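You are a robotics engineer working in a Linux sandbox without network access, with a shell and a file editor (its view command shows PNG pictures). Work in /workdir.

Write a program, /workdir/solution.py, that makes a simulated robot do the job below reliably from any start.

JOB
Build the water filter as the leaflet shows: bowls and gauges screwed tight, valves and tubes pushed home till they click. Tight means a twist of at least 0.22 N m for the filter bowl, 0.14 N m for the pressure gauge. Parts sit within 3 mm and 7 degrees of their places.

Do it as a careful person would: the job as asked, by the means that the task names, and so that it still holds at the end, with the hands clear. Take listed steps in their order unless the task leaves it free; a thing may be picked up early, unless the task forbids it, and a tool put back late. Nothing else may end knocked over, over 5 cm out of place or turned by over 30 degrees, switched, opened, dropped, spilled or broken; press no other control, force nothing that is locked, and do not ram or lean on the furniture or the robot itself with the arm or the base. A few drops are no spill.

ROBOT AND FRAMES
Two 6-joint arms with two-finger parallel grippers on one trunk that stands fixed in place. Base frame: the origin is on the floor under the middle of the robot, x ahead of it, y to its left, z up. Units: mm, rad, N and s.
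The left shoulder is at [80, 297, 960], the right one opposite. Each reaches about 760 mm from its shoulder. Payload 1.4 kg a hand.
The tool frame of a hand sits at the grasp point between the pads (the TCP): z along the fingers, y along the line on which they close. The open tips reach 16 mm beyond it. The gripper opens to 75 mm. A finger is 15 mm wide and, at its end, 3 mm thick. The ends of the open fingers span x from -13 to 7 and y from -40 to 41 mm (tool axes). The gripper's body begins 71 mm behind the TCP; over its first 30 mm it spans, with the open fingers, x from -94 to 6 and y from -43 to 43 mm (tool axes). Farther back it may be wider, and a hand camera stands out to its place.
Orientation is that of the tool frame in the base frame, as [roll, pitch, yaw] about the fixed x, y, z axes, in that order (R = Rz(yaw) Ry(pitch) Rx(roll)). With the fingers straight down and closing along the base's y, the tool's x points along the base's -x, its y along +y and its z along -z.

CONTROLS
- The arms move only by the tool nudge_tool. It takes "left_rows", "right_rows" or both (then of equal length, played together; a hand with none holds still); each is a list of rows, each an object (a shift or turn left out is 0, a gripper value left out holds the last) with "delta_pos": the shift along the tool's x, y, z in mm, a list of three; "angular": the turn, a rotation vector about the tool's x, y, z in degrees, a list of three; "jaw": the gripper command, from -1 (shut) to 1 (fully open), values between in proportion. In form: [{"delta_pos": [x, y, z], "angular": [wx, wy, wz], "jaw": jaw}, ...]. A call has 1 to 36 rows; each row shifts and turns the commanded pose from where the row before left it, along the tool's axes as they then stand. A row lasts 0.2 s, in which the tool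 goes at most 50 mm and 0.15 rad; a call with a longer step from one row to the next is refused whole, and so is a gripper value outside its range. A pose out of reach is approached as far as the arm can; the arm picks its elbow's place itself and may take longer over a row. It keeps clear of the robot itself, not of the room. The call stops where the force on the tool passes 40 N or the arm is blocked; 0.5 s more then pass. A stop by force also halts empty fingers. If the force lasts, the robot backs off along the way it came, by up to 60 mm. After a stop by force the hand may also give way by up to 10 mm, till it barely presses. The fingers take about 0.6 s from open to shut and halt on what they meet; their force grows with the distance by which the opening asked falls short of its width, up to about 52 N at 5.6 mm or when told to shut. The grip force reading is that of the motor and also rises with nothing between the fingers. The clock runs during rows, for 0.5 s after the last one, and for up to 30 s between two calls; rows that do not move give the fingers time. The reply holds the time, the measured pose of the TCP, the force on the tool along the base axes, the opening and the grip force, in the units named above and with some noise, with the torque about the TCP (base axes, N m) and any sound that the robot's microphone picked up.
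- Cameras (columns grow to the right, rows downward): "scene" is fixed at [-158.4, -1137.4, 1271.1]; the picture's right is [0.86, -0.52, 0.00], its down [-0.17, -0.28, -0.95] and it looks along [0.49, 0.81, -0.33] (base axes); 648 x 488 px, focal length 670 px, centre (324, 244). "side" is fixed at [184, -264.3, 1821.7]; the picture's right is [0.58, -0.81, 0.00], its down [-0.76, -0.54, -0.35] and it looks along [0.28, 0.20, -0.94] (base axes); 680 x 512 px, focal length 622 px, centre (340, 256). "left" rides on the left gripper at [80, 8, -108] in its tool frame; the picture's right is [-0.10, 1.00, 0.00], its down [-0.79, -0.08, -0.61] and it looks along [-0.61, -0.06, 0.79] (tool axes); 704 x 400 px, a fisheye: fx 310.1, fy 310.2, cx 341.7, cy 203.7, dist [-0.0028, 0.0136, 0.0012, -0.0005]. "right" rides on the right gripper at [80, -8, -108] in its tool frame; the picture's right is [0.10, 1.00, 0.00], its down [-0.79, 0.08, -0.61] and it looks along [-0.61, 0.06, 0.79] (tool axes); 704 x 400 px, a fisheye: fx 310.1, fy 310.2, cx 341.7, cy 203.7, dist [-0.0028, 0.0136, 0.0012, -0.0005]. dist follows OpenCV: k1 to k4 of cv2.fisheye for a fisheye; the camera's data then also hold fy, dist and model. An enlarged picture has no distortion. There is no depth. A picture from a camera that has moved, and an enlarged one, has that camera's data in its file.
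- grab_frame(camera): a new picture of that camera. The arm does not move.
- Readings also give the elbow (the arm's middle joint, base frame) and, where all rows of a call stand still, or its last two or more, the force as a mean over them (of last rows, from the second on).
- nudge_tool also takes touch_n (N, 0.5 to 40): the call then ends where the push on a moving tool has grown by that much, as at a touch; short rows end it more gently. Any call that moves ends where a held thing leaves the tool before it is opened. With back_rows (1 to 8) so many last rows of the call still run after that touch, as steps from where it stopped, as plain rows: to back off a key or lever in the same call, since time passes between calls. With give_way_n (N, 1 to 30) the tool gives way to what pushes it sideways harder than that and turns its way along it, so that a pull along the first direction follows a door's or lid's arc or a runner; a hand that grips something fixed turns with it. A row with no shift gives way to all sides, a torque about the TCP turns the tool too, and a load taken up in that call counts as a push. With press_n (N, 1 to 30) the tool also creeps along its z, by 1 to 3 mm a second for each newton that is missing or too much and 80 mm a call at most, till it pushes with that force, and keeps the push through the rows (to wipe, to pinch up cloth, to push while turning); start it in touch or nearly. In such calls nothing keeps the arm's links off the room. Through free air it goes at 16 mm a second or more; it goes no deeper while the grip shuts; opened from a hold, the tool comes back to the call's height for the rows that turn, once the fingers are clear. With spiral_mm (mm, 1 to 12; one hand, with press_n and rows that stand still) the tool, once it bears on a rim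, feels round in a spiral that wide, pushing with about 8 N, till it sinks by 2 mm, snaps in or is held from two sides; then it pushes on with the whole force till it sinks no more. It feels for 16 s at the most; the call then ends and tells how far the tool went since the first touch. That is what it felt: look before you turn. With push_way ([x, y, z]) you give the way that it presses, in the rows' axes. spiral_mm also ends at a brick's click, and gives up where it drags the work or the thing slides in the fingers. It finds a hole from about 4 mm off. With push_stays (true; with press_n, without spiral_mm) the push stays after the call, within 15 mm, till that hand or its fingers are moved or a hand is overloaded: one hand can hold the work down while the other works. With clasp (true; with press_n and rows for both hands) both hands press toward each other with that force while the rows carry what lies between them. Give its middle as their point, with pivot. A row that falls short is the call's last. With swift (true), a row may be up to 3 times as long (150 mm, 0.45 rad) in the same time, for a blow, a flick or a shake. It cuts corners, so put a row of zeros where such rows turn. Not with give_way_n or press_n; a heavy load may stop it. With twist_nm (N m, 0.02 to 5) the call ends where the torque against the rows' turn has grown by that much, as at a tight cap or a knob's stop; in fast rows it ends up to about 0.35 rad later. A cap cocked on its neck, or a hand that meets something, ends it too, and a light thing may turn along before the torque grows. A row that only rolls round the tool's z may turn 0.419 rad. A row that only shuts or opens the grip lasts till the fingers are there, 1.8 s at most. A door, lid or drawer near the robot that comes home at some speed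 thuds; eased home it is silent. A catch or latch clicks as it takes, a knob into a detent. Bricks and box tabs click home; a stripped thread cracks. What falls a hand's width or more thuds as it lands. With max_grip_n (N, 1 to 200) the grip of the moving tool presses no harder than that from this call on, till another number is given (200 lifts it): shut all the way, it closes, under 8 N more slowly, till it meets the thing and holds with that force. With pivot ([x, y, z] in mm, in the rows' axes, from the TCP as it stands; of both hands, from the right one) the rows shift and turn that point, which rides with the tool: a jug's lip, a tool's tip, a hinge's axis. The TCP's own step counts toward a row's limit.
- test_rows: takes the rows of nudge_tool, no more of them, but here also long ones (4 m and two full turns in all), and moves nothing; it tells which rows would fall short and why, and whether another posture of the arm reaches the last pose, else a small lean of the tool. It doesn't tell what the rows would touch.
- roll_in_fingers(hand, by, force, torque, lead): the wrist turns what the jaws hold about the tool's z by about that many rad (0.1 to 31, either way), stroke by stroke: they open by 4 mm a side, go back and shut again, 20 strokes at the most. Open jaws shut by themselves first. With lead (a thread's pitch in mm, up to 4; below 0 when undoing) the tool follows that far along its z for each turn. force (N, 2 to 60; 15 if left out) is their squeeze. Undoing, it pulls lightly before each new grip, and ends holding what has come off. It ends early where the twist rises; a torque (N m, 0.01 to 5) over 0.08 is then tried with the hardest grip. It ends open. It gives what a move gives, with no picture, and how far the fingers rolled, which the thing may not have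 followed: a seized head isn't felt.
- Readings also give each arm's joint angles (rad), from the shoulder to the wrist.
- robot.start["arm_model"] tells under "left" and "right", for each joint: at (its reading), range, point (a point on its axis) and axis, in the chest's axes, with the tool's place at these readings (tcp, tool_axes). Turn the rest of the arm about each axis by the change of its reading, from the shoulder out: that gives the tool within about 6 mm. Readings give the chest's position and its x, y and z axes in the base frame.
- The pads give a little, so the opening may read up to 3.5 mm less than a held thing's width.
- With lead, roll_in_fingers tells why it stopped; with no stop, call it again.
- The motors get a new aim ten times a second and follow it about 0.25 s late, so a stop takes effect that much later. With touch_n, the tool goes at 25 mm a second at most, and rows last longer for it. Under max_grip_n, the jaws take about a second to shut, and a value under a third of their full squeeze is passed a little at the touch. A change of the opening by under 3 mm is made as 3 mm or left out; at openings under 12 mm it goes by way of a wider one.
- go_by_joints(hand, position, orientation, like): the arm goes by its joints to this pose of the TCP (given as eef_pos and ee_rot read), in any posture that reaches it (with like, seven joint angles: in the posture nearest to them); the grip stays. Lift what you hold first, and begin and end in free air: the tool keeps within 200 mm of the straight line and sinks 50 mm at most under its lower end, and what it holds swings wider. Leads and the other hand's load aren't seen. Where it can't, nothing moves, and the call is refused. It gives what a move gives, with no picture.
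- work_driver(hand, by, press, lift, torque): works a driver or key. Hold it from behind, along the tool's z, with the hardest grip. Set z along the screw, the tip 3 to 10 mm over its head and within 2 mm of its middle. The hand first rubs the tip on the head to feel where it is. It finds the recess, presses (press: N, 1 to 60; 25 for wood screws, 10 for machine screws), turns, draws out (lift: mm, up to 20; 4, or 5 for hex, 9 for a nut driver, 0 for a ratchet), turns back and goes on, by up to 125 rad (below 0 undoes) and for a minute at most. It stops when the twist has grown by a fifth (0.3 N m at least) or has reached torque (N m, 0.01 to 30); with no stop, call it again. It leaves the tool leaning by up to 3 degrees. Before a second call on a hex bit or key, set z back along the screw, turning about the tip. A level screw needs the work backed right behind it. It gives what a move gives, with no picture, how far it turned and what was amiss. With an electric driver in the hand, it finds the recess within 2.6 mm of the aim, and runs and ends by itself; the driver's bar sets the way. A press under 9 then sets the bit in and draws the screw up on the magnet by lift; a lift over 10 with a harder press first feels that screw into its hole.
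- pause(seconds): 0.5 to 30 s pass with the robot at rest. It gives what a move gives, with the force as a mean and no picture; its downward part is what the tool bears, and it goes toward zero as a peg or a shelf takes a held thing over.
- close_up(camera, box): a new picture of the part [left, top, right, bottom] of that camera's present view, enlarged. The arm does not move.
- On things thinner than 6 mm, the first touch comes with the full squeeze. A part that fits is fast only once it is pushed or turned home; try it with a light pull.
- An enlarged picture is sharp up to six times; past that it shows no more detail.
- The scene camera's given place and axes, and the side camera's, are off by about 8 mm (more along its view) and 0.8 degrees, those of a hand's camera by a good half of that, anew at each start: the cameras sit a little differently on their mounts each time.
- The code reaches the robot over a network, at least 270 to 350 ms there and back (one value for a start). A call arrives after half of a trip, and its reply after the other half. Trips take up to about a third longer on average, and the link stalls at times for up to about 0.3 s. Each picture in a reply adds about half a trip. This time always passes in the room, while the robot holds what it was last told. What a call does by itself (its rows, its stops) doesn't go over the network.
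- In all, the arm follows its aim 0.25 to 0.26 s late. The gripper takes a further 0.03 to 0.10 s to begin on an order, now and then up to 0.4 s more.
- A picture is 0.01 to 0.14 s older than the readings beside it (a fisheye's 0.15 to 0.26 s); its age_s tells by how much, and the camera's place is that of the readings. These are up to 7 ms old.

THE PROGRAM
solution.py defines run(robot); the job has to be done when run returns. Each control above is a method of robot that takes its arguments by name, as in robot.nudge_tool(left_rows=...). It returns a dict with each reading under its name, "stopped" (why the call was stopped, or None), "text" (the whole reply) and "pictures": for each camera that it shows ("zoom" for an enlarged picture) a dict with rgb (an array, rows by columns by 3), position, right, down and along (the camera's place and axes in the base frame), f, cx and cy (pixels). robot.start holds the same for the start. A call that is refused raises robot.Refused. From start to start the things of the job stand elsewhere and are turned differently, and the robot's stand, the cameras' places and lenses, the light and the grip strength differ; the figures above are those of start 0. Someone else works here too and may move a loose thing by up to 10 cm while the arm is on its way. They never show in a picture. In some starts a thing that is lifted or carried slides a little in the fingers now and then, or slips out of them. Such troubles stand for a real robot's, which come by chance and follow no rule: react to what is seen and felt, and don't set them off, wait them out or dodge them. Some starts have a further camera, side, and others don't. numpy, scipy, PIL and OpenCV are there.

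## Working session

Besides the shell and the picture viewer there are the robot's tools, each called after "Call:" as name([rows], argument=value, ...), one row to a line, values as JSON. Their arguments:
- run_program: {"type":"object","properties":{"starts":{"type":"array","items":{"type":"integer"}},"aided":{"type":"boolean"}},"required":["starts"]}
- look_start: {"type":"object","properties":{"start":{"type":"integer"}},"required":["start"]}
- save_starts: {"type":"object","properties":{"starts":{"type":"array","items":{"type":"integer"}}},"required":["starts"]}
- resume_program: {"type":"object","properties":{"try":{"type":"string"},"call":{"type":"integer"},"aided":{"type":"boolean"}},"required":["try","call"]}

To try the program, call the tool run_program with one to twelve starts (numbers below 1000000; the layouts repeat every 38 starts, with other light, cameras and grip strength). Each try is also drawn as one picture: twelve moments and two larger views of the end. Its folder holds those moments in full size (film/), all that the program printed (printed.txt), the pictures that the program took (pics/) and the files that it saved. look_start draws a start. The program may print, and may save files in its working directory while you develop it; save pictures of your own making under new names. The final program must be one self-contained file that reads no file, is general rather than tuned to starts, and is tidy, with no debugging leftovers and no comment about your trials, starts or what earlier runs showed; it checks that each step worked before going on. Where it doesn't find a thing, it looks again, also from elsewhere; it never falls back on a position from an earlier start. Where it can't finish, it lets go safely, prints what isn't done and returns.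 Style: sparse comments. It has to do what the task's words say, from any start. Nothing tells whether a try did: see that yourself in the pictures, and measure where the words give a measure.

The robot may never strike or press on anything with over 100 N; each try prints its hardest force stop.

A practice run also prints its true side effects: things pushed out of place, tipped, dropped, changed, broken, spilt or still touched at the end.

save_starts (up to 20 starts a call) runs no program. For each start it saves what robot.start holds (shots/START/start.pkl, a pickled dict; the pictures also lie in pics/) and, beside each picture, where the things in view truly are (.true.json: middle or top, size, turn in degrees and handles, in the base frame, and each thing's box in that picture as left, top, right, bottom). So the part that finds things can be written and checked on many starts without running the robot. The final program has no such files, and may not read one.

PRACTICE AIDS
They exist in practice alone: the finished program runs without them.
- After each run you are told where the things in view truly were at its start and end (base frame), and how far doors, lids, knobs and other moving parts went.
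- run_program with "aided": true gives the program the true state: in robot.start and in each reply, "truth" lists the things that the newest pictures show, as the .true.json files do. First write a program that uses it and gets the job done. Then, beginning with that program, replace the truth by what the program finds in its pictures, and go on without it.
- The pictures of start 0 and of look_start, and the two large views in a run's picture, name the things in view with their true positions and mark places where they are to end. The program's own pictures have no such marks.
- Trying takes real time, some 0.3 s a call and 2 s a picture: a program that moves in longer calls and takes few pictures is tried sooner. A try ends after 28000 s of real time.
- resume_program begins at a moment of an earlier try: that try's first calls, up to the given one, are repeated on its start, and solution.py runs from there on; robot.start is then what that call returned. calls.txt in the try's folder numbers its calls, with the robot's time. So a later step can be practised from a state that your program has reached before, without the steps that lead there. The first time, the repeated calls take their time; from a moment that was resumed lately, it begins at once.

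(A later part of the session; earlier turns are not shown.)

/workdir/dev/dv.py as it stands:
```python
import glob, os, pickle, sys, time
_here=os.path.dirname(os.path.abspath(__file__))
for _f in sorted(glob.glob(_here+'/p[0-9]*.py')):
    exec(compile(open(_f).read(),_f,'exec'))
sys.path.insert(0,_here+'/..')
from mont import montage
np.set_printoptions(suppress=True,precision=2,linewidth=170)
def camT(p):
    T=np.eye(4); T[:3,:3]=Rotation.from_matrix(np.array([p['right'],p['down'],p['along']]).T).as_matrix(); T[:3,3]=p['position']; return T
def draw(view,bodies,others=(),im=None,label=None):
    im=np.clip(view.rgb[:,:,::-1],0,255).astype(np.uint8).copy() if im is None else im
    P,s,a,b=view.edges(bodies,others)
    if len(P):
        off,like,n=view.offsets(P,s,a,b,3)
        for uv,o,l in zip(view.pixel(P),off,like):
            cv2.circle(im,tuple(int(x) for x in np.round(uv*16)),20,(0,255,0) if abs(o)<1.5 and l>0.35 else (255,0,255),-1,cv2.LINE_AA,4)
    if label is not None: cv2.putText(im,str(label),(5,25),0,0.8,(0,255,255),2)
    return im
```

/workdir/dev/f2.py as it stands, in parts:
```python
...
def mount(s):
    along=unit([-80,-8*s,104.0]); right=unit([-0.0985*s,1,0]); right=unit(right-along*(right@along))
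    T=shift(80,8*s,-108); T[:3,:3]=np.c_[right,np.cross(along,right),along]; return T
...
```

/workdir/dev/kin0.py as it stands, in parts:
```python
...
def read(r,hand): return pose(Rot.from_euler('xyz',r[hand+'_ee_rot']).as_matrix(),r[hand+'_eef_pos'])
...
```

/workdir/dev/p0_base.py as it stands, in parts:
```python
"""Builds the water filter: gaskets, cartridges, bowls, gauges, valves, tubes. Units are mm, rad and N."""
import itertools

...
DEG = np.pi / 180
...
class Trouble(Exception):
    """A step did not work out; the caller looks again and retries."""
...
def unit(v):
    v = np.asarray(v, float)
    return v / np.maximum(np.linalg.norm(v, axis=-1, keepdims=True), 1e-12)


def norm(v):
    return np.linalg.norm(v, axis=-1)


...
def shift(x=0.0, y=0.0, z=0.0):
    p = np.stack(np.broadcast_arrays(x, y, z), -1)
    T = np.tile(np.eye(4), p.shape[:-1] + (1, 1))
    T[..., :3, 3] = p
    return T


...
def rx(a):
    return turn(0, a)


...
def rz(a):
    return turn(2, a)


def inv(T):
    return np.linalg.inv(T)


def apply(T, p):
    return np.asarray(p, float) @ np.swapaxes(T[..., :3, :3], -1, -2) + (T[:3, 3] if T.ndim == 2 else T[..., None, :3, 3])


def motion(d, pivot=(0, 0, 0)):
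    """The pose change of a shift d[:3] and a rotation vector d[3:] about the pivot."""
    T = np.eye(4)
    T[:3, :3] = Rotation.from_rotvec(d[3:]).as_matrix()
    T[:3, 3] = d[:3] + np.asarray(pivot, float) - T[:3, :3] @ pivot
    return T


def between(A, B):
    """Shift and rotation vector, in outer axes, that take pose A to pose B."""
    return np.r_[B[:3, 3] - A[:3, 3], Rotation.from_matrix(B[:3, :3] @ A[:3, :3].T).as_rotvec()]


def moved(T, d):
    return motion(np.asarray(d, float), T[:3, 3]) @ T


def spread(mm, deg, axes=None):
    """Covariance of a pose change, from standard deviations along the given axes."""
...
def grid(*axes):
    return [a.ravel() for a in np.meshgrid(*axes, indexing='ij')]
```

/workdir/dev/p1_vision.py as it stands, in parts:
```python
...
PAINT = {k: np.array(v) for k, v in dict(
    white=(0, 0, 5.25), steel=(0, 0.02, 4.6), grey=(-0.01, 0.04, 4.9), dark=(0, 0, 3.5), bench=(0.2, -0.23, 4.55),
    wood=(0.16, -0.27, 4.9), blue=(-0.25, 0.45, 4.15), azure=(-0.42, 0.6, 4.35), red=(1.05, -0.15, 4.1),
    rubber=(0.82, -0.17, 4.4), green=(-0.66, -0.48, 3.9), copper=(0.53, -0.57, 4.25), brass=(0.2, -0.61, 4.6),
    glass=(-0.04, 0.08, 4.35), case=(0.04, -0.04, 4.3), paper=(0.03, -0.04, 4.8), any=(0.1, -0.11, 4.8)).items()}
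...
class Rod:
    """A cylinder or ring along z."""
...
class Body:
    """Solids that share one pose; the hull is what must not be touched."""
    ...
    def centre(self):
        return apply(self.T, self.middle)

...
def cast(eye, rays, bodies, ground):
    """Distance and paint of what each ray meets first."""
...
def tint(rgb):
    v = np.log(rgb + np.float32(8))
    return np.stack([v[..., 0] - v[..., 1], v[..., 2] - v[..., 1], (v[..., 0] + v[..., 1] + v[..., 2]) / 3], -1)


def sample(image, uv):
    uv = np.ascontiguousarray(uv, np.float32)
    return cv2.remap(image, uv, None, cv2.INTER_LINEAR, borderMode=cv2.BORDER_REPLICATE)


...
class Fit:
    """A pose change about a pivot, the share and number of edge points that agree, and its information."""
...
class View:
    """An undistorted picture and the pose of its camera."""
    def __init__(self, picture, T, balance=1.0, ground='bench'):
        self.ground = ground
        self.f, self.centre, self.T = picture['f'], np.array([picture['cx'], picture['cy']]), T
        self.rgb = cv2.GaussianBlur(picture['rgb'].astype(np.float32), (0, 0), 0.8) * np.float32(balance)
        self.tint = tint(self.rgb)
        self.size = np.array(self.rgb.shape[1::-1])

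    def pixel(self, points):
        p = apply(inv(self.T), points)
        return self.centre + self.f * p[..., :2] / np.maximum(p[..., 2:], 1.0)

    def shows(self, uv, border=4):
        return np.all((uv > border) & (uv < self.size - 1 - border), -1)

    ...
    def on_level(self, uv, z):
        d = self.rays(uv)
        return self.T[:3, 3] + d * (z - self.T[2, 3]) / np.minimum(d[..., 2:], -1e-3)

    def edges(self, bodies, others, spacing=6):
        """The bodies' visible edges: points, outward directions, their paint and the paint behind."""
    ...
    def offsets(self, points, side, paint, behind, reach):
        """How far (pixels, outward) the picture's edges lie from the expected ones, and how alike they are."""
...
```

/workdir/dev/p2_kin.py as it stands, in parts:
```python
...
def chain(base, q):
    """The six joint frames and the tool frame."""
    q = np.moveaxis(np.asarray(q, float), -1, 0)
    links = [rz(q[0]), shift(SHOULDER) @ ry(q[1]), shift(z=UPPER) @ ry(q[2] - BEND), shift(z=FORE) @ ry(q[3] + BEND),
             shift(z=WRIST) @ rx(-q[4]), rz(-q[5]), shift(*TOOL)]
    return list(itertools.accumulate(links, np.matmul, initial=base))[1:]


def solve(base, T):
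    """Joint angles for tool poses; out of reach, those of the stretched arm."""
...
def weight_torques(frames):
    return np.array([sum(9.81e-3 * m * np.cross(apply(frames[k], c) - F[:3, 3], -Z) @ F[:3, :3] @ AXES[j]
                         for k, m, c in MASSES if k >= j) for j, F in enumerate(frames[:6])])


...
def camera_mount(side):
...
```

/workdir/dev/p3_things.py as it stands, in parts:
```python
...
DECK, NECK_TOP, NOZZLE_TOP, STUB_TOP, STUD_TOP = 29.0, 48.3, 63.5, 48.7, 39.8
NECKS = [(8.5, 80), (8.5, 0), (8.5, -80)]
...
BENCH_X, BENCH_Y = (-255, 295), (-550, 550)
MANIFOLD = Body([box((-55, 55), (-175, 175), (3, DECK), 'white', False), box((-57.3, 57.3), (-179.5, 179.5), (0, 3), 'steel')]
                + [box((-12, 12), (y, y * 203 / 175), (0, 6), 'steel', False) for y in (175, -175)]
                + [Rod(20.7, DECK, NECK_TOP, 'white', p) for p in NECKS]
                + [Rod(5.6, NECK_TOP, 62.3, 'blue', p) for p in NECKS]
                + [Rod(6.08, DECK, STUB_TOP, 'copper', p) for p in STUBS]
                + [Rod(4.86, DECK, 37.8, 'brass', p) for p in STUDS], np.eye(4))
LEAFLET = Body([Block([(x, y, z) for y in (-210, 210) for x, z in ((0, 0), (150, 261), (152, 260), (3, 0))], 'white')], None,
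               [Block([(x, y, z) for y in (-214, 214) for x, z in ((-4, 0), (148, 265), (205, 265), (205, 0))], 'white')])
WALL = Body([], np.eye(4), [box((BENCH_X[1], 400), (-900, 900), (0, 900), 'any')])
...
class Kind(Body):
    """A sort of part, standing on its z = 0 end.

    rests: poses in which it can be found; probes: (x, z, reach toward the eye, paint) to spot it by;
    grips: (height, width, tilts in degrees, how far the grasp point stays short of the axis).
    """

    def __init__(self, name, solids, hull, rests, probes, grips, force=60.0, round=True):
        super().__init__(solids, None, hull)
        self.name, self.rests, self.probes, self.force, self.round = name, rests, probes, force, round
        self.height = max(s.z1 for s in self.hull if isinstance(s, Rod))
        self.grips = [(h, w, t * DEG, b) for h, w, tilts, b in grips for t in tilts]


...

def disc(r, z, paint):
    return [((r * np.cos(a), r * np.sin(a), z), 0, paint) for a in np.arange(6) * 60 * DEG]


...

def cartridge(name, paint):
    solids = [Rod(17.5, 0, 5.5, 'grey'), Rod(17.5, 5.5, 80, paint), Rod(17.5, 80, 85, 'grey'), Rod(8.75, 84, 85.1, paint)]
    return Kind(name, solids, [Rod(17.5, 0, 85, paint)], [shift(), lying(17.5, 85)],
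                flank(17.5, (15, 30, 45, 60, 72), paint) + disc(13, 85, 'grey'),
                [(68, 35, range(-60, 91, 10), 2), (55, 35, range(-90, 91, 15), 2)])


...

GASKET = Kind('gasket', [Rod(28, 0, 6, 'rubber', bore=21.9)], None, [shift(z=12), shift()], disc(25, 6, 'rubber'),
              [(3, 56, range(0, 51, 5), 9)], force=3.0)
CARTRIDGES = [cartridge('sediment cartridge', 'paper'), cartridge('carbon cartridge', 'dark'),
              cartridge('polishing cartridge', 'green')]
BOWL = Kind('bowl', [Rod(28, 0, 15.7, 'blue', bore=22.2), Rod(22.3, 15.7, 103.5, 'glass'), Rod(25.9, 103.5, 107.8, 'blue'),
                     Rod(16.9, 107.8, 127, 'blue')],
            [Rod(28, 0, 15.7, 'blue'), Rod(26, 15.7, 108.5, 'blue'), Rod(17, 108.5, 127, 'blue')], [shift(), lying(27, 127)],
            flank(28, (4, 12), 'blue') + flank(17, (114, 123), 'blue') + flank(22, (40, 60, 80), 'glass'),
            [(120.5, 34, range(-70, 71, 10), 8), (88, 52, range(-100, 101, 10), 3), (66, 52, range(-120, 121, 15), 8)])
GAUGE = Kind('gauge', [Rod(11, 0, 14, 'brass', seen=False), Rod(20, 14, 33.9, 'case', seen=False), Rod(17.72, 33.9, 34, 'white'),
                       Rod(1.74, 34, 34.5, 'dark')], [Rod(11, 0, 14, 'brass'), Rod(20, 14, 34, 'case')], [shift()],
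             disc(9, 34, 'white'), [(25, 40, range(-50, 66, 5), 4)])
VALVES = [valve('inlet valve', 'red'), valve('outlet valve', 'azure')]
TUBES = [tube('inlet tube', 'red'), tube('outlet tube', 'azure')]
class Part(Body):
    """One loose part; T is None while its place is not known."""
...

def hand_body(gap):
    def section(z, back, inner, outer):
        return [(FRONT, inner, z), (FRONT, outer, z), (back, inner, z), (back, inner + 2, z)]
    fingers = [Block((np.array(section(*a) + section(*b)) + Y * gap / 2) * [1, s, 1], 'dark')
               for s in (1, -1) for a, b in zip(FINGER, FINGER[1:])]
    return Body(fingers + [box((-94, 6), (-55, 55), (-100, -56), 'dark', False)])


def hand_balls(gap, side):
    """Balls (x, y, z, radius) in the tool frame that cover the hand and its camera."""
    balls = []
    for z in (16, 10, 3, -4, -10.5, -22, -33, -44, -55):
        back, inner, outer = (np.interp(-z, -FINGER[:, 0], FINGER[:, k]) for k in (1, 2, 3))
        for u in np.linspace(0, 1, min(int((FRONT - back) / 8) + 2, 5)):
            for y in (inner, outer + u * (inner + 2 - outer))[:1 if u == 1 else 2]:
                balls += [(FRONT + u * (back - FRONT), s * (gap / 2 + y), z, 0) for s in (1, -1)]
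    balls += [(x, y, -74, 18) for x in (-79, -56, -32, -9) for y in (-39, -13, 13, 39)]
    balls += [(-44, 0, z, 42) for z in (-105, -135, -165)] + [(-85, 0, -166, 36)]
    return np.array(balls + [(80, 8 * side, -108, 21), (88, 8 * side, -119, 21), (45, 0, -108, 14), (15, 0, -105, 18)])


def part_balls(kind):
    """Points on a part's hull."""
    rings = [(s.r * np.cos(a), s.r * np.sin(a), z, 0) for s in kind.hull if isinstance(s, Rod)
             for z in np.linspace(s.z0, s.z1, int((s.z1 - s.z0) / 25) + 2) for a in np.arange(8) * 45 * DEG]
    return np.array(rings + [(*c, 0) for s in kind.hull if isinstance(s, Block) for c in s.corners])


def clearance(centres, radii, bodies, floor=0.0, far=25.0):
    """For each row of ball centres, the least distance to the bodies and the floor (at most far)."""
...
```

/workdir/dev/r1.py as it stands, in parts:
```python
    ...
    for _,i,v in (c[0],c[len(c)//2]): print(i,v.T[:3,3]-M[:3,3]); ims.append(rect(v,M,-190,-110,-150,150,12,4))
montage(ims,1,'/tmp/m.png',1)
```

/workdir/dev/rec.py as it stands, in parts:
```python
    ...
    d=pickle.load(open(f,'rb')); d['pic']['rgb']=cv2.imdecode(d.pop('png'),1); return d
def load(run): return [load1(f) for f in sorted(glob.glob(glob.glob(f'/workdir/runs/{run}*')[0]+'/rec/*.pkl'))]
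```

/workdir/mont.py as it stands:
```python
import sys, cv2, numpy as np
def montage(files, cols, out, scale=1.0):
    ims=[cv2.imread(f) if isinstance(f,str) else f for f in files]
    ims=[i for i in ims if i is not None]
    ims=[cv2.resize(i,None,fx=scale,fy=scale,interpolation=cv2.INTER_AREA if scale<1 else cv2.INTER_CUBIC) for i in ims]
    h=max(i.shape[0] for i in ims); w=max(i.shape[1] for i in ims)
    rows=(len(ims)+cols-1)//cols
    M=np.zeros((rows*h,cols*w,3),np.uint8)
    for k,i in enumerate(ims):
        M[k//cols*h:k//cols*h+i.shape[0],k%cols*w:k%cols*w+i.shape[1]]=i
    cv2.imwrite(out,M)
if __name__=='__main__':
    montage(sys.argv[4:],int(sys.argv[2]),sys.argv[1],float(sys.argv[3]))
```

```bash
cd /workdir/dev; python3 - <<'EOF'
s=open('p0_base.py').read()
a=s.index('def motion('); b=s.index('def moved(')
s=s[:a]+'''def motion(d, pivot=(0, 0, 0)):
    """The pose change of a shift d[:3] and a rotation vector d[3:] about the pivot."""
    T = np.tile(np.eye(4), d.shape[:-1] + (1, 1))
    T[..., :3, :3] = Rotation.from_rotvec(d[..., 3:]).as_matrix()
    T[..., :3, 3] = d[..., :3] + pivot - T[..., :3, :3] @ pivot
    return T


def between(A, B):
    """Shift and rotation vector, in outer axes, that take pose A to pose B."""
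    turned = Rotation.from_matrix(B[..., :3, :3] @ np.swapaxes(A[..., :3, :3], -1, -2))
    return np.concatenate([B[..., :3, 3] - A[..., :3, 3], turned.as_rotvec()], -1)


'''+s[b:]
open('p0_base.py','w').write(s)
s=open('p3_things.py').read()
a=s.index('def disc('); b=s.index('def cartridge(')
s=s[:a]+'''def disc(r, z, paint, weight=1.0):
    return [(r * np.cos(a), r * np.sin(a), z, 0, 0, weight, paint) for a in np.arange(6) * 60 * DEG]


def flank(r, heights, paint):
    return [(0, 0, z, *probe, paint) for z in heights for probe in ((r, 0, 1), (0, r + 7, -0.4), (0, -r - 7, -0.4))]


'''+s[b:]
s=s.replace("probes: (x, z, reach toward the eye, paint) to spot it by;","probes: (x, y, z, toward the eye, sideways, weight, paint) to spot it by;")
s=s.replace("disc(25, 6, 'rubber'),","disc(25, 6, 'rubber') + disc(11, 6, 'rubber', -0.7),").replace("disc(9, 34, 'white'),","disc(9, 34, 'white') + disc(27, 34, 'white', -0.7),")
open('p3_things.py','w').write(s)
EOF
cat > p4_arm.py <<'EOF'
# ---------------------------------------------------------------- one arm

BASE, OFFSET, SAG, LASH, PLAY, MOUNT = (slice(6 * k, 6 * k + 6) for k in range(6))
PLAY_SD = np.array([0.09, 0.07, 0.07, 0.12, 0.12, 0.12]) * DEG
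FRICTION = np.array([0.08, 0.2, 0.22, 0.62, 0.45, 0.58]) * DEG
OPEN = 75.0


def read_pose(reply, name):
    T = shift(*reply[name + '_eef_pos'])
    T[:3, :3] = Rotation.from_euler('xyz', reply[name + '_ee_rot']).as_matrix()
    return T


def picture_pose(picture):
    T = shift(*picture['position'])
    T[:3, :3] = Rotation.from_matrix(np.array([picture[k] for k in ('right', 'down', 'along')]).T).as_matrix()
    return T


class Arm:
    """Moves one arm and keeps learning, from its camera, where it truly is.

    The state x holds the error of the base, joint offsets, sag, backlash, passing play and the camera's mount.
    """

    def __init__(self, robot, name):
        self.robot, self.name, self.side = robot, name, 1 if name == 'left' else -1
        self.nominal, self.mount = shift(60, 300 * self.side, 960), camera_mount(self.side)
        self.lens, self.balance, self.load = robot.start['pictures'][name], 1.0, None
        self.x = np.zeros(36)
        self.x[SAG], self.x[LASH] = np.array([0, 0, 0, 0.35, 0.7, 0]) * DEG, np.array([-0.1, -0.04, 0, 0, -0.04, -0.04]) * DEG
        self.P = np.diag(np.r_[50, 110, 10, np.r_[0.4, 0.4, 4, 1.5, 1.5, 1.5, 3, 3, 3, 0.02, 0.08, 0.08, 0.4, 0.6, 0.6, [0.07] * 6] * DEG,
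                               PLAY_SD, 5, 5, 5, [0.6 * DEG] * 3] ** 2)
        self.q, self.lean = solve(self.nominal, read_pose(robot.start, name)), np.zeros(6)
        self.command = self.q
        self.note(robot.start)

    def note(self, reply):
        self.reply, self.gap = reply, reply[self.name + '_finger_gap']
        self.feel(read_pose(reply, self.name))

    def feel(self, T):
        q = solve(self.nominal, T)
        keep = np.ones(36)
        keep[PLAY] = np.exp(-np.minimum(abs(q - self.q), 0.15) / 0.4 - norm(q - self.q) / 0.8)
        self.x, self.P = self.x * keep, self.P * np.outer(keep, keep)
        self.P[PLAY, PLAY] += np.diag((1 - keep[PLAY] ** 2) * PLAY_SD ** 2)
        self.lean = np.clip(self.lean + (q - self.q) / (0.15 * DEG), -1, 1)
        self.q, self.torques = q, weight_torques(chain(self.nominal, q))

    # ---- where it is

    def base(self, x):
        return motion(x[..., BASE]) @ shift(-540, 0, -740) @ self.nominal

    def bias(self, x):
        return x[..., OFFSET] + x[..., PLAY] + x[..., SAG] * self.torques + x[..., LASH] * self.lean

    def frames(self, q):
        return chain(self.base(self.x), q + self.bias(self.x))

    def joints(self, T):
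        return solve(self.base(self.x), T) - self.bias(self.x)

    @property
    def T(self):
        return self.frames(self.q)[-1]

    def eye(self, x):
        return self.mount @ motion(x[..., MOUNT])

    def camera(self, x):
        return chain(self.base(x), self.q + self.bias(x))[-1] @ self.eye(x)

    def seeming(self, camera, believed, pivot, x):
        """How the scene seems moved about the pivot if the state is x, and the derivative of that."""
        d = between(shift(*pivot), believed @ inv(camera(x + 1e-5 * np.eye(37, 36, -1))) @ shift(*pivot))
        return d[0], (d[1:] - d[0]).T / 1e-5

    def doubt(self, view, pivot):
        H = self.seeming(self.camera, view.T, pivot, self.x)[1]
        return H @ self.P @ H.T

    def learn(self, view, pivot, fit, noise, camera=None):
        """Takes in a fit. Returns the share of its pose change that is put down to the noise."""
        camera, x = camera or self.camera, self.x
        for _ in range(3):
            d, H = self.seeming(camera, view.T, pivot, x)
            K = inv(np.eye(6) + fit.info @ (H @ self.P @ H.T + noise))
            gain = K @ (fit.pull - fit.info @ (d + H @ (self.x - x)))
            x = self.x + self.P @ H.T @ gain
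        P = self.P - self.P @ H.T @ K @ fit.info @ H @ self.P
        self.x, self.P, view.T = x, (P + P.T) / 2, camera(x)
        return noise @ gain

    def look(self, points):
        """An enlarged picture that holds these points."""
        p = apply(inv(self.camera(self.x)), points)
        xy = np.clip(p[:, :2] / np.maximum(p[:, 2:], 1), (-1.3, -1.7), (1.3, 0.6))
        middle = np.clip((xy.min(0) + xy.max(0)) / 2, -0.65, 0.65)
        half = np.clip(abs(xy - middle).max(), 0.2, 1.1)
        ends = middle + np.array([[-half, 0], [half, 0]])
        uv = ends * (self.lens['f'] * np.arctan(norm(ends)) / norm(ends))[:, None] + [self.lens['cx'], self.lens['cy']]
        height, width = self.lens['rgb'].shape[:2]
        row = int(np.clip(uv[:, 1].mean(), 16, height - 16))
        box = [int(max(uv[0, 0], 0)), row - 15, int(min(uv[1, 0], width)), row + 15]
        picture = self.robot.close_up(camera=self.name, box=box)['pictures']['zoom']
        self.feel(picture_pose(picture) @ inv(self.mount))
        return View(picture, self.camera(self.x), self.balance)

    def own(self):
        """What of the arm shows in its pictures."""
        return [hand_body(self.gap).at(self.T)] + ([self.load[0].at(self.T @ self.load[1])] if self.load else [])

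    def balls(self, q, gap=None, carried=None):
        """Centres and radii of balls that cover the forearm, the hand and what it carries."""
        F = self.frames(q)
        local = hand_balls(self.gap if gap is None else gap, self.side)
        local[:, 3] += 0.025 * np.maximum(norm(local[:, :3]) - 25, 0)
        if carried:
            points = part_balls(carried[0].kind)
            local = np.vstack([local, np.c_[apply(carried[1], points[:, :3]), points[:, 3]]])
        arm = [apply(F[3], [(0, 0, 0), (0, 0, 40)]), apply(F[2], [(0, 0, z) for z in (60, 130, 190)])]
        return np.concatenate([apply(F[-1], local[:, :3]), *arm], -2), np.r_[local[:, 3], [50] * 5]

    # ---- moving

    def play(self, path, gap=None, free=True, **options):
        """Sends joint aims as rows. Returns why the call was stopped, if it was."""
        poses = chain(self.nominal, [self.command, *path])[-1]
        steps = between(np.eye(4), inv(poses[:-1]) @ poses[1:])
        jaw = {} if gap is None else {'jaw': float(np.clip(2 * gap / OPEN - 1, -1, 1))}
        rows = [{'delta_pos': d[:3].tolist(), 'angular': (d[3:] / DEG).tolist(), **jaw} for d in steps]
        before = self.q
        for k in range(0, len(rows), 36):
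            self.note(self.robot.nudge_tool(**{self.name + '_rows': rows[k:k + 36]}, **options))
            if self.reply['stopped']:
                self.command = self.q
                return self.reply['stopped']
        self.command = path[-1]
        if free:
            # the aim is only known by the lag that friction allows
            held = np.clip(self.command - self.q, -FRICTION, FRICTION)
            self.command = self.q + np.where(abs(self.q - before) > 0.2 * DEG, FRICTION * self.lean, held)

    def paced(self, waypoints, speed):
        """Joint aims along the waypoints, at most speed mm a row, that lead by the friction's lag."""
        path = np.vstack([np.linspace(a, b, 9)[1:] for a, b in zip([self.q, *waypoints], waypoints)])
        path = np.vstack([self.q, path])
        poses = chain(self.nominal, path)[-1]
        d = between(poses[:-1], poses[1:])
        s = np.r_[0, np.cumsum(np.maximum(norm(d[:, :3]) / speed, norm(d[:, 3:]) / min(0.11, speed / 150)) + 1e-9)]
        ease = min(s[-1], 2.0)
        u = np.arange(int(s[-1] + ease) + 2) / int(s[-1] + ease + 1) * (s[-1] + ease)
        rate = np.minimum(np.minimum(u[1:] + u[:-1], 2 * (s[-1] + ease) - u[1:] - u[:-1]) / (2 * ease), 1)
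        at = np.r_[0, np.cumsum(rate)] / rate.sum() * s[-1]
        aims = np.array([np.interp(at, s, joint) for joint in path.T]).T
        behind = aims[np.maximum(np.arange(1, len(aims)) - 3, 0)]
        return aims[1:] + FRICTION * np.tanh((aims[1:] - behind) / (0.1 * DEG))

    def follow(self, waypoints, speed=36.0, **options):
        aims = self.paced(waypoints, speed)
        return self.play([*aims, aims[-1]], **options)

    def line(self, goal, speed=10.0, **options):
        T = self.T
        d = between(T, goal)
        count = int(norm(d[:3]) / 15 + norm(d[3:]) / 0.1) + 1
        return self.follow([self.joints(moved(T, d * (k + 1) / count)) for k in range(count)], speed, **options)

    def settle(self, goal, tolerance=1.0, point=(0, 0, 0), tries=6):
        """Corrects until that point of the tool is within the tolerance sideways and twice that in height."""
        for _ in range(tries):
            d = between(self.T @ shift(*point), goal @ shift(*point))
            if norm(d[:3] * [1, 1, 0.5]) < tolerance and norm(d[3:]) < 1.2 * DEG * tolerance:
                return
            if self.line(goal):
                raise Trouble('the hand met something')


EOF
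cat > p5_bench.py <<'EOF'
# ---------------------------------------------------------------- finding things and ways

def blobs(mask, least):
    _, _, stats, centres = cv2.connectedComponentsWithStats(mask.astype(np.uint8))
    return centres[1:][stats[1:, 4] >= least]


def closeness(view, paint):
    d, slack = view.tint - PAINT[paint].astype(np.float32), 0.09 + 0.25 * norm(PAINT[paint][:2])
    return np.exp(-(d[..., 0] ** 2 + d[..., 1] ** 2) / float(2 * slack ** 2) - d[..., 2] ** 2 / 0.7)


def corners(centre, radius):
    return centre + radius * np.vstack([np.eye(3), -np.eye(3)])


def manifold_guesses(view):
    """Poses of the manifold that three evenly spaced blue spots suggest."""
    spots, guesses = view.on_level(blobs(closeness(view, 'blue') > 0.4, 6), 56.0)[:40], []
    for a, b in itertools.permutations(spots, 2):
        miss = norm(spots - (a + b) / 2).min()
        if 115 < norm(a - b) < 215 and miss < 8 and a[1] - b[1] > abs(a[0] - b[0]):
            yaw = np.arctan2(b[0] - a[0], a[1] - b[1])
            guesses.append((miss + abs(norm(a - b) - 160) / 6, shift(*(a + b)[:2] / 2) @ rz(yaw) @ shift(-NECKS[1][0])))
    return [T for _, T in sorted(guesses, key=lambda g: g[0])[:8]]


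def guesses(view, kind, others, count):
    """The rest poses at which the picture's colours best suit this kind of part."""
    maps = {p: cv2.GaussianBlur(closeness(view, p), (0, 0), 2) for p in {probe[-1] for probe in kind.probes}}
    anything = cv2.dilate(np.max(list(maps.values()), 0), np.ones((9, 9)))
    x, y = grid(np.arange(BENCH_X[0] - 20, BENCH_X[1], 5.0), np.arange(BENCH_Y[0] - 20, BENCH_Y[1] + 20, 5.0))
    poses, scores = [], []
    for rest in kind.rests:
        middle = apply(rest, [0, 0, kind.height / 2])
        p = np.c_[x, y, 0 * x] + middle
        uv = view.pixel(p)
        keep = view.shows(uv, 10) & (norm(p - view.T[:3, 3]) < 650)
        if kind is not GASKET:
            keep &= anything[tuple(np.clip(uv, 0, view.size - 1).astype(int).T[::-1])] > 0.4
        keep[keep] = clearance(p[keep, None], 0, others, -10) > 3
        for yaw in np.arange(0, 360, 360 if rest[2, 2] > 0.5 else 10) * DEG * keep.any():
            T = rz(yaw) @ rest
            side = unit(np.cross(view.T[:3, 3] - p[keep], T[:3, 2]))
            toward, score = np.cross(T[:3, 2], side), 0
            for *at, ahead, aside, weight, paint in kind.probes:
                uv = view.pixel(p[keep] - middle + apply(T, at) + ahead * toward + aside * side)
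                score += weight * view.shows(uv) * maps[paint][tuple(np.clip(uv, 0, view.size - 1).astype(int).T[::-1])]
            best = np.argsort(-score)[:300]
            poses += list(shift(x[keep][best], y[keep][best]) @ T)
            scores += list(score[best] / sum(max(probe[-2], 0) for probe in kind.probes))
    chosen = []
    for k in np.argsort(scores)[::-1][:3000]:
        if scores[k] < 0.22 or len(chosen) == count:
            break
        here = apply(poses[k], kind.middle)
        if all(norm(apply(T, kind.middle) - here) > 0.6 * kind.radius for T in chosen):
            chosen.append(poses[k])
    return chosen


def looseness(T, mm):
    """How a resting part may be off: mostly along the bench, and turned if it lies."""
    return spread([mm, mm, 0.4 + mm / 15], [0.3 + mm / 15, 0.3 + mm / 15, min(mm, 10)])


class Bench:
    """What is known of the bench, and how the arms get about over it."""

    def __init__(self, robot):
        self.robot, self.rng = robot, np.random.default_rng(0)
        self.arms = [Arm(robot, 'left'), Arm(robot, 'right')]
        self.parts = [Part(k) for k in [GASKET] * 3 + TUBES + VALVES + [BOWL] * 3 + [GAUGE] * 2 + CARTRIDGES[::-1]]
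        self.leaflet = LEAFLET.at(shift(85))
        self.furniture = [MANIFOLD, self.leaflet]
        self.floor = 130.0

    def bodies(self, *leave):
        return self.furniture + [p for p in self.parts if p.T is not None and p not in leave]

    def obstacles(self, arm, *leave):
        other = self.arms[arm is self.arms[0]].frames(self.arms[arm is self.arms[0]].q)
        limbs = [Body([], other[-1], [box((-125, 105), (-65, 65), (-215, 16), 'any')]),
                 Body([], other[2], [Rod(60, 0, FORE + 40, 'any')])]
        trunk = Body([], arm.base(arm.x) @ inv(arm.nominal), [box((-150, 130), (-200, 200), (700, 1400), 'any')])
        return self.bodies(*leave) + limbs + [trunk, WALL]

    # ---- ways

    def room(self, arm, q, gap=None):
        return clearance(*arm.balls(q, gap, arm.load), self.obstacles(arm), self.floor)

    def route(self, arm, goal, gap):
        """Joint waypoints to the goal that keep clear of everything."""
        ends = np.array([arm.q, goal])
        tips, tight = arm.frames(ends)[-1][:, :3, 3], self.room(arm, ends, gap) - 1.5

        def clear(a, b):
            q = np.linspace(a, b, int(abs(b - a).max() / 0.04) + 2)
            need = (tight + 0.2 * norm(arm.frames(q)[-1][:, None, :3, 3] - tips)).min(1)
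            return all((self.room(arm, q[k::3], gap) >= np.minimum(need[k::3], 22)).all() for k in range(min(3, len(q))))

        if clear(*ends):
            return [goal]
        for noise in (0.08, 0.25, 0.5):
            raised = np.c_[ends[:, 0], [[-0.25, 1.35, 1.3, 0, 0]] * 2]
            vias = ends + self.rng.uniform(0.1, 1, (24, 2, 1)) * (raised - ends) * self.rng.uniform(0.3, 1, (24, 2, 6))
            vias = np.clip(vias + self.rng.normal(0, noise, vias.shape), LOW + 0.1, HIGH - 0.1)
            near = [list(itertools.islice((v for v in sorted(vias[:, k], key=lambda v: norm(v - ends[k])) if clear(ends[k], v)), 8))
                    for k in (0, 1)]
            ways = [[a, goal] for a in near[0]] + [[arm.q, b] for b in near[1]] + [[a, b] for a in near[0] for b in near[1]]
            for a, b in sorted(ways, key=lambda w: norm(np.diff([arm.q, *w, goal], axis=0)).sum()):
                if clear(a, b):
                    return [a, b, goal]
        raise Trouble('no free way')

    def travel(self, arm, goal, gap=None):
        """Moves to joint angles; the fingers take the given opening on the way."""
        way = self.route(arm, goal, None if gap is None else max(gap, arm.gap))
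        if arm.follow(way, 28.0 if arm.load else 36.0, gap=gap):
            raise Trouble('the arm met something on its way')

    def rest_pose(self, arm):
        return np.array([0.75 * arm.side, -0.3, 1.6, 1.35, 0, 0])

    def use(self, arm):
        """Takes the other arm out of the way."""
        other = self.arms[arm is self.arms[0]]
        if abs(other.q - self.rest_pose(other)).max() > 0.1:
            self.travel(other, self.rest_pose(other))

    def face(self, arm, target, distance, whim=0.3):
        """Moves to a pose from which the camera has a free view of the target; whim makes it vary."""
        self.use(arm)
        n, rand = 500, self.rng.uniform
        out = target - arm.base(arm.x)[:3, 3]
        T = aim(np.arctan2(out[1], out[0]) + rand(-1, 1, n), rand(-0.2, 1.0, n), rand(-1.2, 1.2, n))
        sight = (T @ arm.mount @ rx(rand(0.2, 0.5, n)))[:, :3, 2]
        eyes = target - sight * distance * rand(0.9, 1.3, (n, 1))
        T[:, :3, 3] = eyes - T[:, :3, :3] @ arm.mount[:3, 3]
        q = arm.joints(T)
        cost = 2 * sight[:, 2] + 0.15 * norm(q - arm.q) + norm(eyes - target) / distance + rand(0, whim, n)
        cost[(slack(q) < 0.15) | (sight[:, 2] > -0.4)] = np.inf
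        for k in np.argsort(cost)[:min(60, np.isfinite(cost).sum())]:
            if self.room(arm, q[k:k + 1], OPEN)[0] > 24 and cast(eyes[k], sight[k:k + 1], self.bodies(), 'bench')[0] > norm(eyes[k] - target) - 70:
                return self.travel(arm, q[k])
        raise Trouble('no place to look from')

    # ---- seeing

    def fix(self, arm, view, pivot):
        """Corrects the arm's pose by what the picture shows of the manifold."""
        marks = [MANIFOLD] + [p for p in self.parts if p.fitted and p.kind is BOWL]
        others = [b for b in self.bodies() if b not in marks] + arm.own()
        fit = view.fit(marks, others, pivot, 2 * arm.doubt(view, pivot) + spread(1, 0.2))
        if fit.share < 0.45 or fit.count < 25:
            return False
        arm.learn(view, pivot, fit, spread(0.25, 0.08))
        return True

    def see(self, arm, view, part, poses, least=0.45):
        """Takes the best of these poses for the part, if the picture bears it out."""
        others, best = self.bodies(part) + arm.own(), None
        for T in poses:
            pivot, noise = apply(T, part.middle), looseness(T, part.doubt)
            fit = view.fit([part.at(T)], others, pivot, 2 * arm.doubt(view, pivot) + noise + spread(0.7, 0.5))
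            if fit.share > least and fit.count > 15 and (not best or fit.share > best[0].share):
                best = fit, T, pivot, noise
        if best:
            fit, T, pivot, noise = best
            part.T = motion(arm.learn(view, pivot, fit, noise + spread(0.5, 0.5)), pivot) @ T
        return best is not None

    def first_sight(self, arm):
        """Finds the manifold with this arm's camera, and the camera's colour balance."""
        view = arm.look(corners(np.zeros(3), 400))
        pixels = view.rgb[::4, ::4].reshape(-1, 3)
        bright = pixels[np.argsort(-pixels.min(1))[:len(pixels) // 25]]
        view.recolour(170 / np.median(bright, 0))
        fits = [(view.fit([MANIFOLD.at(T)], [LEAFLET.at(T @ shift(85))] + arm.own(), T[:3, 3], spread(18, 4)), T)
                for T in manifold_guesses(view)]
        fit, T = max(fits, key=lambda f: f[0].count * f[0].share, default=(Fit(), None))
        if fit.share < 0.5 or fit.count < 40:
            return False
        step, info = between(np.eye(4), motion(fit.step, T[:3, 3]) @ T), inv(spread(4, 1))
        arm.learn(view, np.zeros(3), Fit(step, info=info, pull=info @ step), spread(1, 0.2))
        uv = view.pixel([(-40, y, DECK) for y in range(-120, 121, 8)])
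        arm.balance = view.balance * 182 / np.quantile(sample(view.rgb, uv[None])[0], 0.6, 0)
        return True

    def see_fingers(self, arm, view):
        tool = View.__new__(View)
        tool.__dict__.update(view.__dict__, T=arm.eye(arm.x), ground='any')
        H = arm.seeming(arm.eye, tool.T, np.zeros(3), arm.x)[1]
        fit = tool.fit([hand_body(arm.gap).at(np.eye(4))], [], np.zeros(3), 2 * H @ arm.P @ H.T + spread(0.7, 0.2))
        if fit.share > 0.5:
            arm.learn(tool, np.zeros(3), fit, spread(0.8, 1.0), arm.eye)
            view.T = arm.camera(arm.x)
        return fit.share > 0.5

    def calibrate(self, arm):
        self.use(arm)
        for heading, shoulder in [(-0.55, -0.3), (-0.3, -0.45), (-0.85, -0.4), (-0.5, 0.0), (0.0, -0.5)]:
            self.travel(arm, np.array([heading * arm.side, shoulder, 1.35 - shoulder, 1.4, 0, 0]), OPEN)
            if self.first_sight(arm):
                break
        else:
            raise Trouble('the manifold is not to be seen')
        fixes = fingers = 0
        for _ in range(14):
            self.face(arm, np.array([0, self.rng.uniform(-60, 60), 30]), 300, 3.0)
            view = arm.look(np.vstack([corners(np.zeros(3), 130), corners(arm.T[:3, 3], 45)]))
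            fingers += self.see_fingers(arm, view)
            fixes += self.fix(arm, view, np.zeros(3))
            if fixes >= 6 and fingers >= 2:
                return
        if fixes < 4:
            raise Trouble('the manifold is not seen well enough')

    def search(self, arm, view, wanted):
        """Looks for these parts in a wide picture, and makes sure of each in an enlarged one."""
        for kind in dict.fromkeys(p.kind for p in wanted):
            missing = [p for p in wanted if p.kind is kind and p.T is None]
            for T in guesses(view, kind, self.bodies(), len(missing) + 2) if missing else []:
                part = missing[0]
                pivot = apply(T, part.middle)
                if clearance(pivot[None, None], 0, self.bodies(), -10)[0] < 3:
                    continue
                fit = view.fit([part.at(T)], self.bodies() + arm.own(), pivot, arm.doubt(view, pivot) + looseness(T, 7))
                if fit.share > 0.35 and fit.count > 8:
                    level = motion(fit.step * [1, 1, 0, 0, 0, 1], pivot) @ T
                    part.doubt = 5.0
                    if self.see(arm, arm.look(corners(pivot, 1.2 * part.radius + 15)), part, self.variants(kind, level)):
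                        missing.pop(0)
                if not missing:
                    break

    def variants(self, kind, T):
        """The poses of a valve that look alike at a glance."""
        if kind.round:
            return [T]
        middle = apply(T, [0, 0, kind.height / 2])
        if abs(T[2, 2]) > 0.7:
            return [shift(*middle) @ rz(a * DEG) @ rx(flip) @ shift(z=-kind.height / 2) for a in range(0, 360, 30) for flip in (0, np.pi)]
        yaw = np.arctan2(T[1, 2], T[0, 2])
        return [shift(*middle[:2]) @ rz(yaw + flip) @ rest for flip in (0, np.pi) for rest in kind.rests[1:]]

    def survey(self, wanted, near=None, rounds=4):
        """Looks over the bench until all these parts are found."""
        places = np.array([(x, y * s, 20) for s in (1, -1) for x, y in ((-120, 110), (-130, 380), (110, 390))], float)
        if near is not None:
            places = np.vstack([[*near[:2], 20], places[np.argsort(norm(places - near))]])
        for turn in range(rounds):
            for place in places:
                if all(p.T is not None for p in wanted):
                    return
                arm = self.arms[int(place[1] < 0)]
                self.face(arm, place, 360 - 30 * turn, 0.3 + turn)
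                self.search(arm, arm.look(corners(place, 220)), wanted)


EOF
python3 - <<'EOF'
s=open('/workdir/dev/p1_vision.py').read()
s=s.replace('''        self.rgb = cv2.GaussianBlur(picture['rgb'].astype(np.float32), (0, 0), 0.8) * np.float32(balance)
        self.tint = tint(self.rgb)
        self.size = np.array(self.rgb.shape[1::-1])
''','''        self.rgb, self.balance = cv2.GaussianBlur(picture['rgb'].astype(np.float32), (0, 0), 0.8), 1.0
        self.size = np.array(self.rgb.shape[1::-1])
        self.recolour(balance)

    def recolour(self, gains):
        self.rgb, self.balance = self.rgb * np.float32(gains), self.balance * gains
        self.tint = tint(self.rgb)
''')
open('/workdir/dev/p1_vision.py','w').write(s)
s=open('/workdir/dev/p3_things.py').read()
s=s.replace("def hand_body(gap):","@functools.lru_cache(8)\ndef hand_body(gap):").replace("def hand_balls(gap, side):","@functools.lru_cache(32)\ndef hand_balls(gap, side):").replace("def part_balls(kind):","@functools.cache\ndef part_balls(kind):")
open('/workdir/dev/p3_things.py','w').write(s)
s=open('/workdir/dev/p0_base.py').read()
s=s.replace("import itertools","import copy\nimport functools\nimport itertools")
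open('/workdir/dev/p0_base.py','w').write(s)
s=open('/workdir/dev/p4_arm.py').read()
s=s.replace("self.side)\n        local[:, 3]","self.side).copy()\n        local[:, 3]")
open('/workdir/dev/p4_arm.py','w').write(s)
s=open('/workdir/dev/p5_bench.py').read()
s=s.replace("""        tool = View.__new__(View)
        tool.__dict__.update(view.__dict__, T=arm.eye(arm.x), ground='any')
""","""        tool = copy.copy(view)
        tool.T, tool.ground = arm.eye(arm.x), 'any'
""")
open('/workdir/dev/p5_bench.py','w').write(s)
EOF
```

```text
(no output)
```

```bash
cd /workdir/dev; df -h /workdir | tail -1; cat > hooks.py <<'EOF'
import dv, os, time, pickle, functools
from dv import *
class S: n=0; calls=0; t0=time.time(); sim=0; truth=None; M=None; pic=None; fits=[]; quiet=False; lastview=None; bench=None
def say(*a): print(f'[{S.calls:4d} {time.time()-S.t0:5.0f}s]',*a,flush=True)
def d6(d): return (np.asarray(d)/[1,1,1,DEG,DEG,DEG]).round(1)
class Spy:
    def __init__(s,robot):
        s.r=robot; s.start=robot.start; s.Refused=robot.Refused; os.makedirs('rec',exist_ok=True); s.took(robot.start)
    def took(s,r):
        if 'truth' in r:
            S.truth=r['truth']
            g=[t['centre'] for t in r['truth'] if 'gasket' in t['name']]
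            if S.M is None and len(g)==3: S.M=np.mean(g,0)*[1,1,0]+[150,0,740]
    def __getattr__(s,name):
        def call(**kw):
            r=getattr(s.r,name)(**kw); S.calls+=1; s.took(r)
            if r.get('stopped'): say('   STOP',name,str(r['stopped'])[:200])
            if 'sound' in r: say('   SOUND',r['sound'])
            if name=='close_up': S.pic=r['pictures']['zoom']
            return r
        return call
def flush():
    if S.lastview is None: return
    v,meta=S.lastview; S.lastview=None
    meta['fits']=S.fits; S.fits=[]; meta['T1']=v.T; meta['balance']=v.balance
    pickle.dump(meta,open(f'rec/{meta["n"]:04d}.pkl','wb'))
def hook(cls,name):
    def deco(f):
        old=getattr(cls,name); setattr(cls,name,lambda *a,**k: f(old,*a,**k)); return f
    return deco
@hook(Arm,'look')
def _(old,arm,*a,**k):
    flush(); v=old(arm,*a,**k); p=S.pic
    S.lastview=v,dict(n=S.calls,pic={k:x for k,x in p.items() if k!='rgb'},jpg=cv2.imencode('.jpg',p['rgb'][:,:,::-1],[cv2.IMWRITE_JPEG_QUALITY,96,cv2.IMWRITE_JPEG_SAMPLING_FACTOR,cv2.IMWRITE_JPEG_SAMPLING_FACTOR_444])[1],
        T0=v.T,hand=arm.name,tool=arm.T,gap=arm.gap,truth=S.truth,M=S.M,q=arm.q,x=arm.x,P=arm.P,parts=[(q.kind.name,q.T,q.fitted) for q in S.bench.parts] if S.bench else None)
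    return v
@hook(View,'fit')
def _(old,v,bodies,others,pivot,prior,*a,**k):
    F=old(v,bodies,others,pivot,prior,*a,**k)
    P,s,pa,pb=v.edges([b.at(motion(F.step,pivot)@b.T) for b in bodies],others)
    name=next((k.name for k in KINDS if k.solids is bodies[0].solids),'manifold' if bodies[0].solids is MANIFOLD.solids else 'other')
    if len(P):
        off,like,n=v.offsets(P,s,pa,pb,3); S.fits.append((name,F.share,F.count,v.pixel(P).astype(np.float32),(abs(off)<1.3+v.f/1500)&(like>0.35)))
    if not S.quiet: say(f'      fit {name} share {F.share:.2f} n {F.count} step',d6(F.step),'sd',d6(np.sqrt(np.diag(prior))),f'f {v.f:.0f}')
    return F
KINDS=[GASKET,BOWL,GAUGE,*CARTRIDGES,*VALVES,*TUBES]
def compare(part):
    if S.truth is None or S.M is None or part.T is None: return ''
    c=apply(part.T,[0,0,part.kind.height/2]); ts=[t for t in S.truth if part.kind.name in t['name']]
    if not ts: return 'no truth'
    t=min(ts,key=lambda t:norm(np.array(t['centre'])-S.M-c))
    return f"err {(c-(np.array(t['centre'])-S.M)).round(1)} yaw {np.arctan2(part.T[1,2],part.T[0,2])/DEG:.0f}/{t['yaw']} tilt {np.arccos(np.clip(part.T[2,2],-1,1))/DEG:.1f}/{t['tilt']}"
@hook(Bench,'see')
def _(old,b,arm,view,part,*a,**k):
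    r=old(b,arm,view,part,*a,**k); say('   see',part.kind.name,r,(part.centre.round(1),compare(part)) if r else ''); return r
@hook(Bench,'__init__')
def _(old,b,*a): old(b,*a); S.bench=b
@hook(Bench,'route')
def _(old,b,*a):
    t=time.time(); r=old(b,*a)
    if time.time()-t>0.5 or len(r)>1: say('   route',len(r),f'{time.time()-t:.1f}s')
    return r
def state(arm): return ' '.join(f'{n} {(arm.x[s]/([1,1,1,DEG,DEG,DEG] if n in("base","mount") else DEG)).round(2)}' for n,s in dict(base=BASE,off=OFFSET,sag=SAG,lash=LASH,mount=MOUNT).items())
EOF
cat > show.py <<'EOF'
import sys,pickle,glob,cv2,numpy as np
sys.path.insert(0,'/workdir')
from mont import montage
# show.py RUN cols scale ids...   (an id picks the last picture at or before that call; suffix r = raw)
def load(f):
    d=pickle.load(open(f,'rb')); d['pic']['rgb']=cv2.imdecode(d['jpg'],1)[:,:,::-1].copy(); return d
def files(run): return sorted(glob.glob(glob.glob(f'/workdir/runs/{run}*')[0]+'/rec/*.pkl'))
if __name__=='__main__':
    ims=[]
    for a in sys.argv[4:]:
        run,a=a.split(':') if ':' in a else (sys.argv[1],a)
        f=[f for f in files(run) if int(f[-8:-4])<=int(a.rstrip('r'))][-1]; d=load(f)
        im=np.clip(d['pic']['rgb']*np.float32(d['balance'])*1.15,0,255).astype(np.uint8)[:,:,::-1].copy()
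        if not a.endswith('r'):
            best={}
            for x in d['fits']:
                if x[0] not in best or x[1]>best[x[0]][1] or x[0]=='manifold': best[x[0]]=x
            for k,(name,share,count,uv,ok) in enumerate(best.values()):
                for p,o in zip(uv,ok): cv2.circle(im,tuple(int(x) for x in np.round(p*16)),22,(0,255,0) if o else (255,0,255),-1,cv2.LINE_AA,4)
                cv2.putText(im,f'{name} {share:.2f} {count}',(5,55+22*k),0,0.65,(0,255,255),2)
        cv2.putText(im,f'{d["n"]} {d["hand"]}',(5,28),0,0.9,(0,255,255),2); ims.append(im)
    montage(ims,int(sys.argv[2]),'/tmp/m.png',float(sys.argv[3]))
EOF
cat > ../solution.py <<'EOF'
import sys
sys.path.insert(0,'/workdir/dev')
from hooks import *
def run(robot):
    b=Bench(Spy(robot))
    try:
        for arm in b.arms:
            b.calibrate(arm); say(state(arm))
        b.survey(b.parts,rounds=2)
        for p in b.parts: say(p.kind.name,None if p.T is None else p.centre.round(1),compare(p))
        rng=np.random.default_rng(0); log=[]
        for arm in b.arms:
            b.use(arm)
            for k in range(6):
                T=shift(rng.uniform(-60,0),arm.side*rng.uniform(50,200),190)@aim(-arm.side*rng.uniform(0.1,0.7),rng.uniform(0.6,0.9))
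                if slack(arm.joints(T))<0.1: continue
                b.travel(arm,arm.joints(T)); E=[]
                for j in range(9):
                    E.append(between(arm.T,T)); q,c=arm.q,arm.command
                    if j==4: T=shift(z=-15)@T
                    arm.line(T); log.append((arm.name,j,q,c,arm.joints(T),arm.q))
                say(' '.join(str(e[:3].round(1)) for e in E))
        pickle.dump(log,open('settle.pkl','wb'))
    finally: flush()
EOF
python3 -c "import hooks"
```

```text
/dev/vda        252G  1.8G   80G   3% /
```

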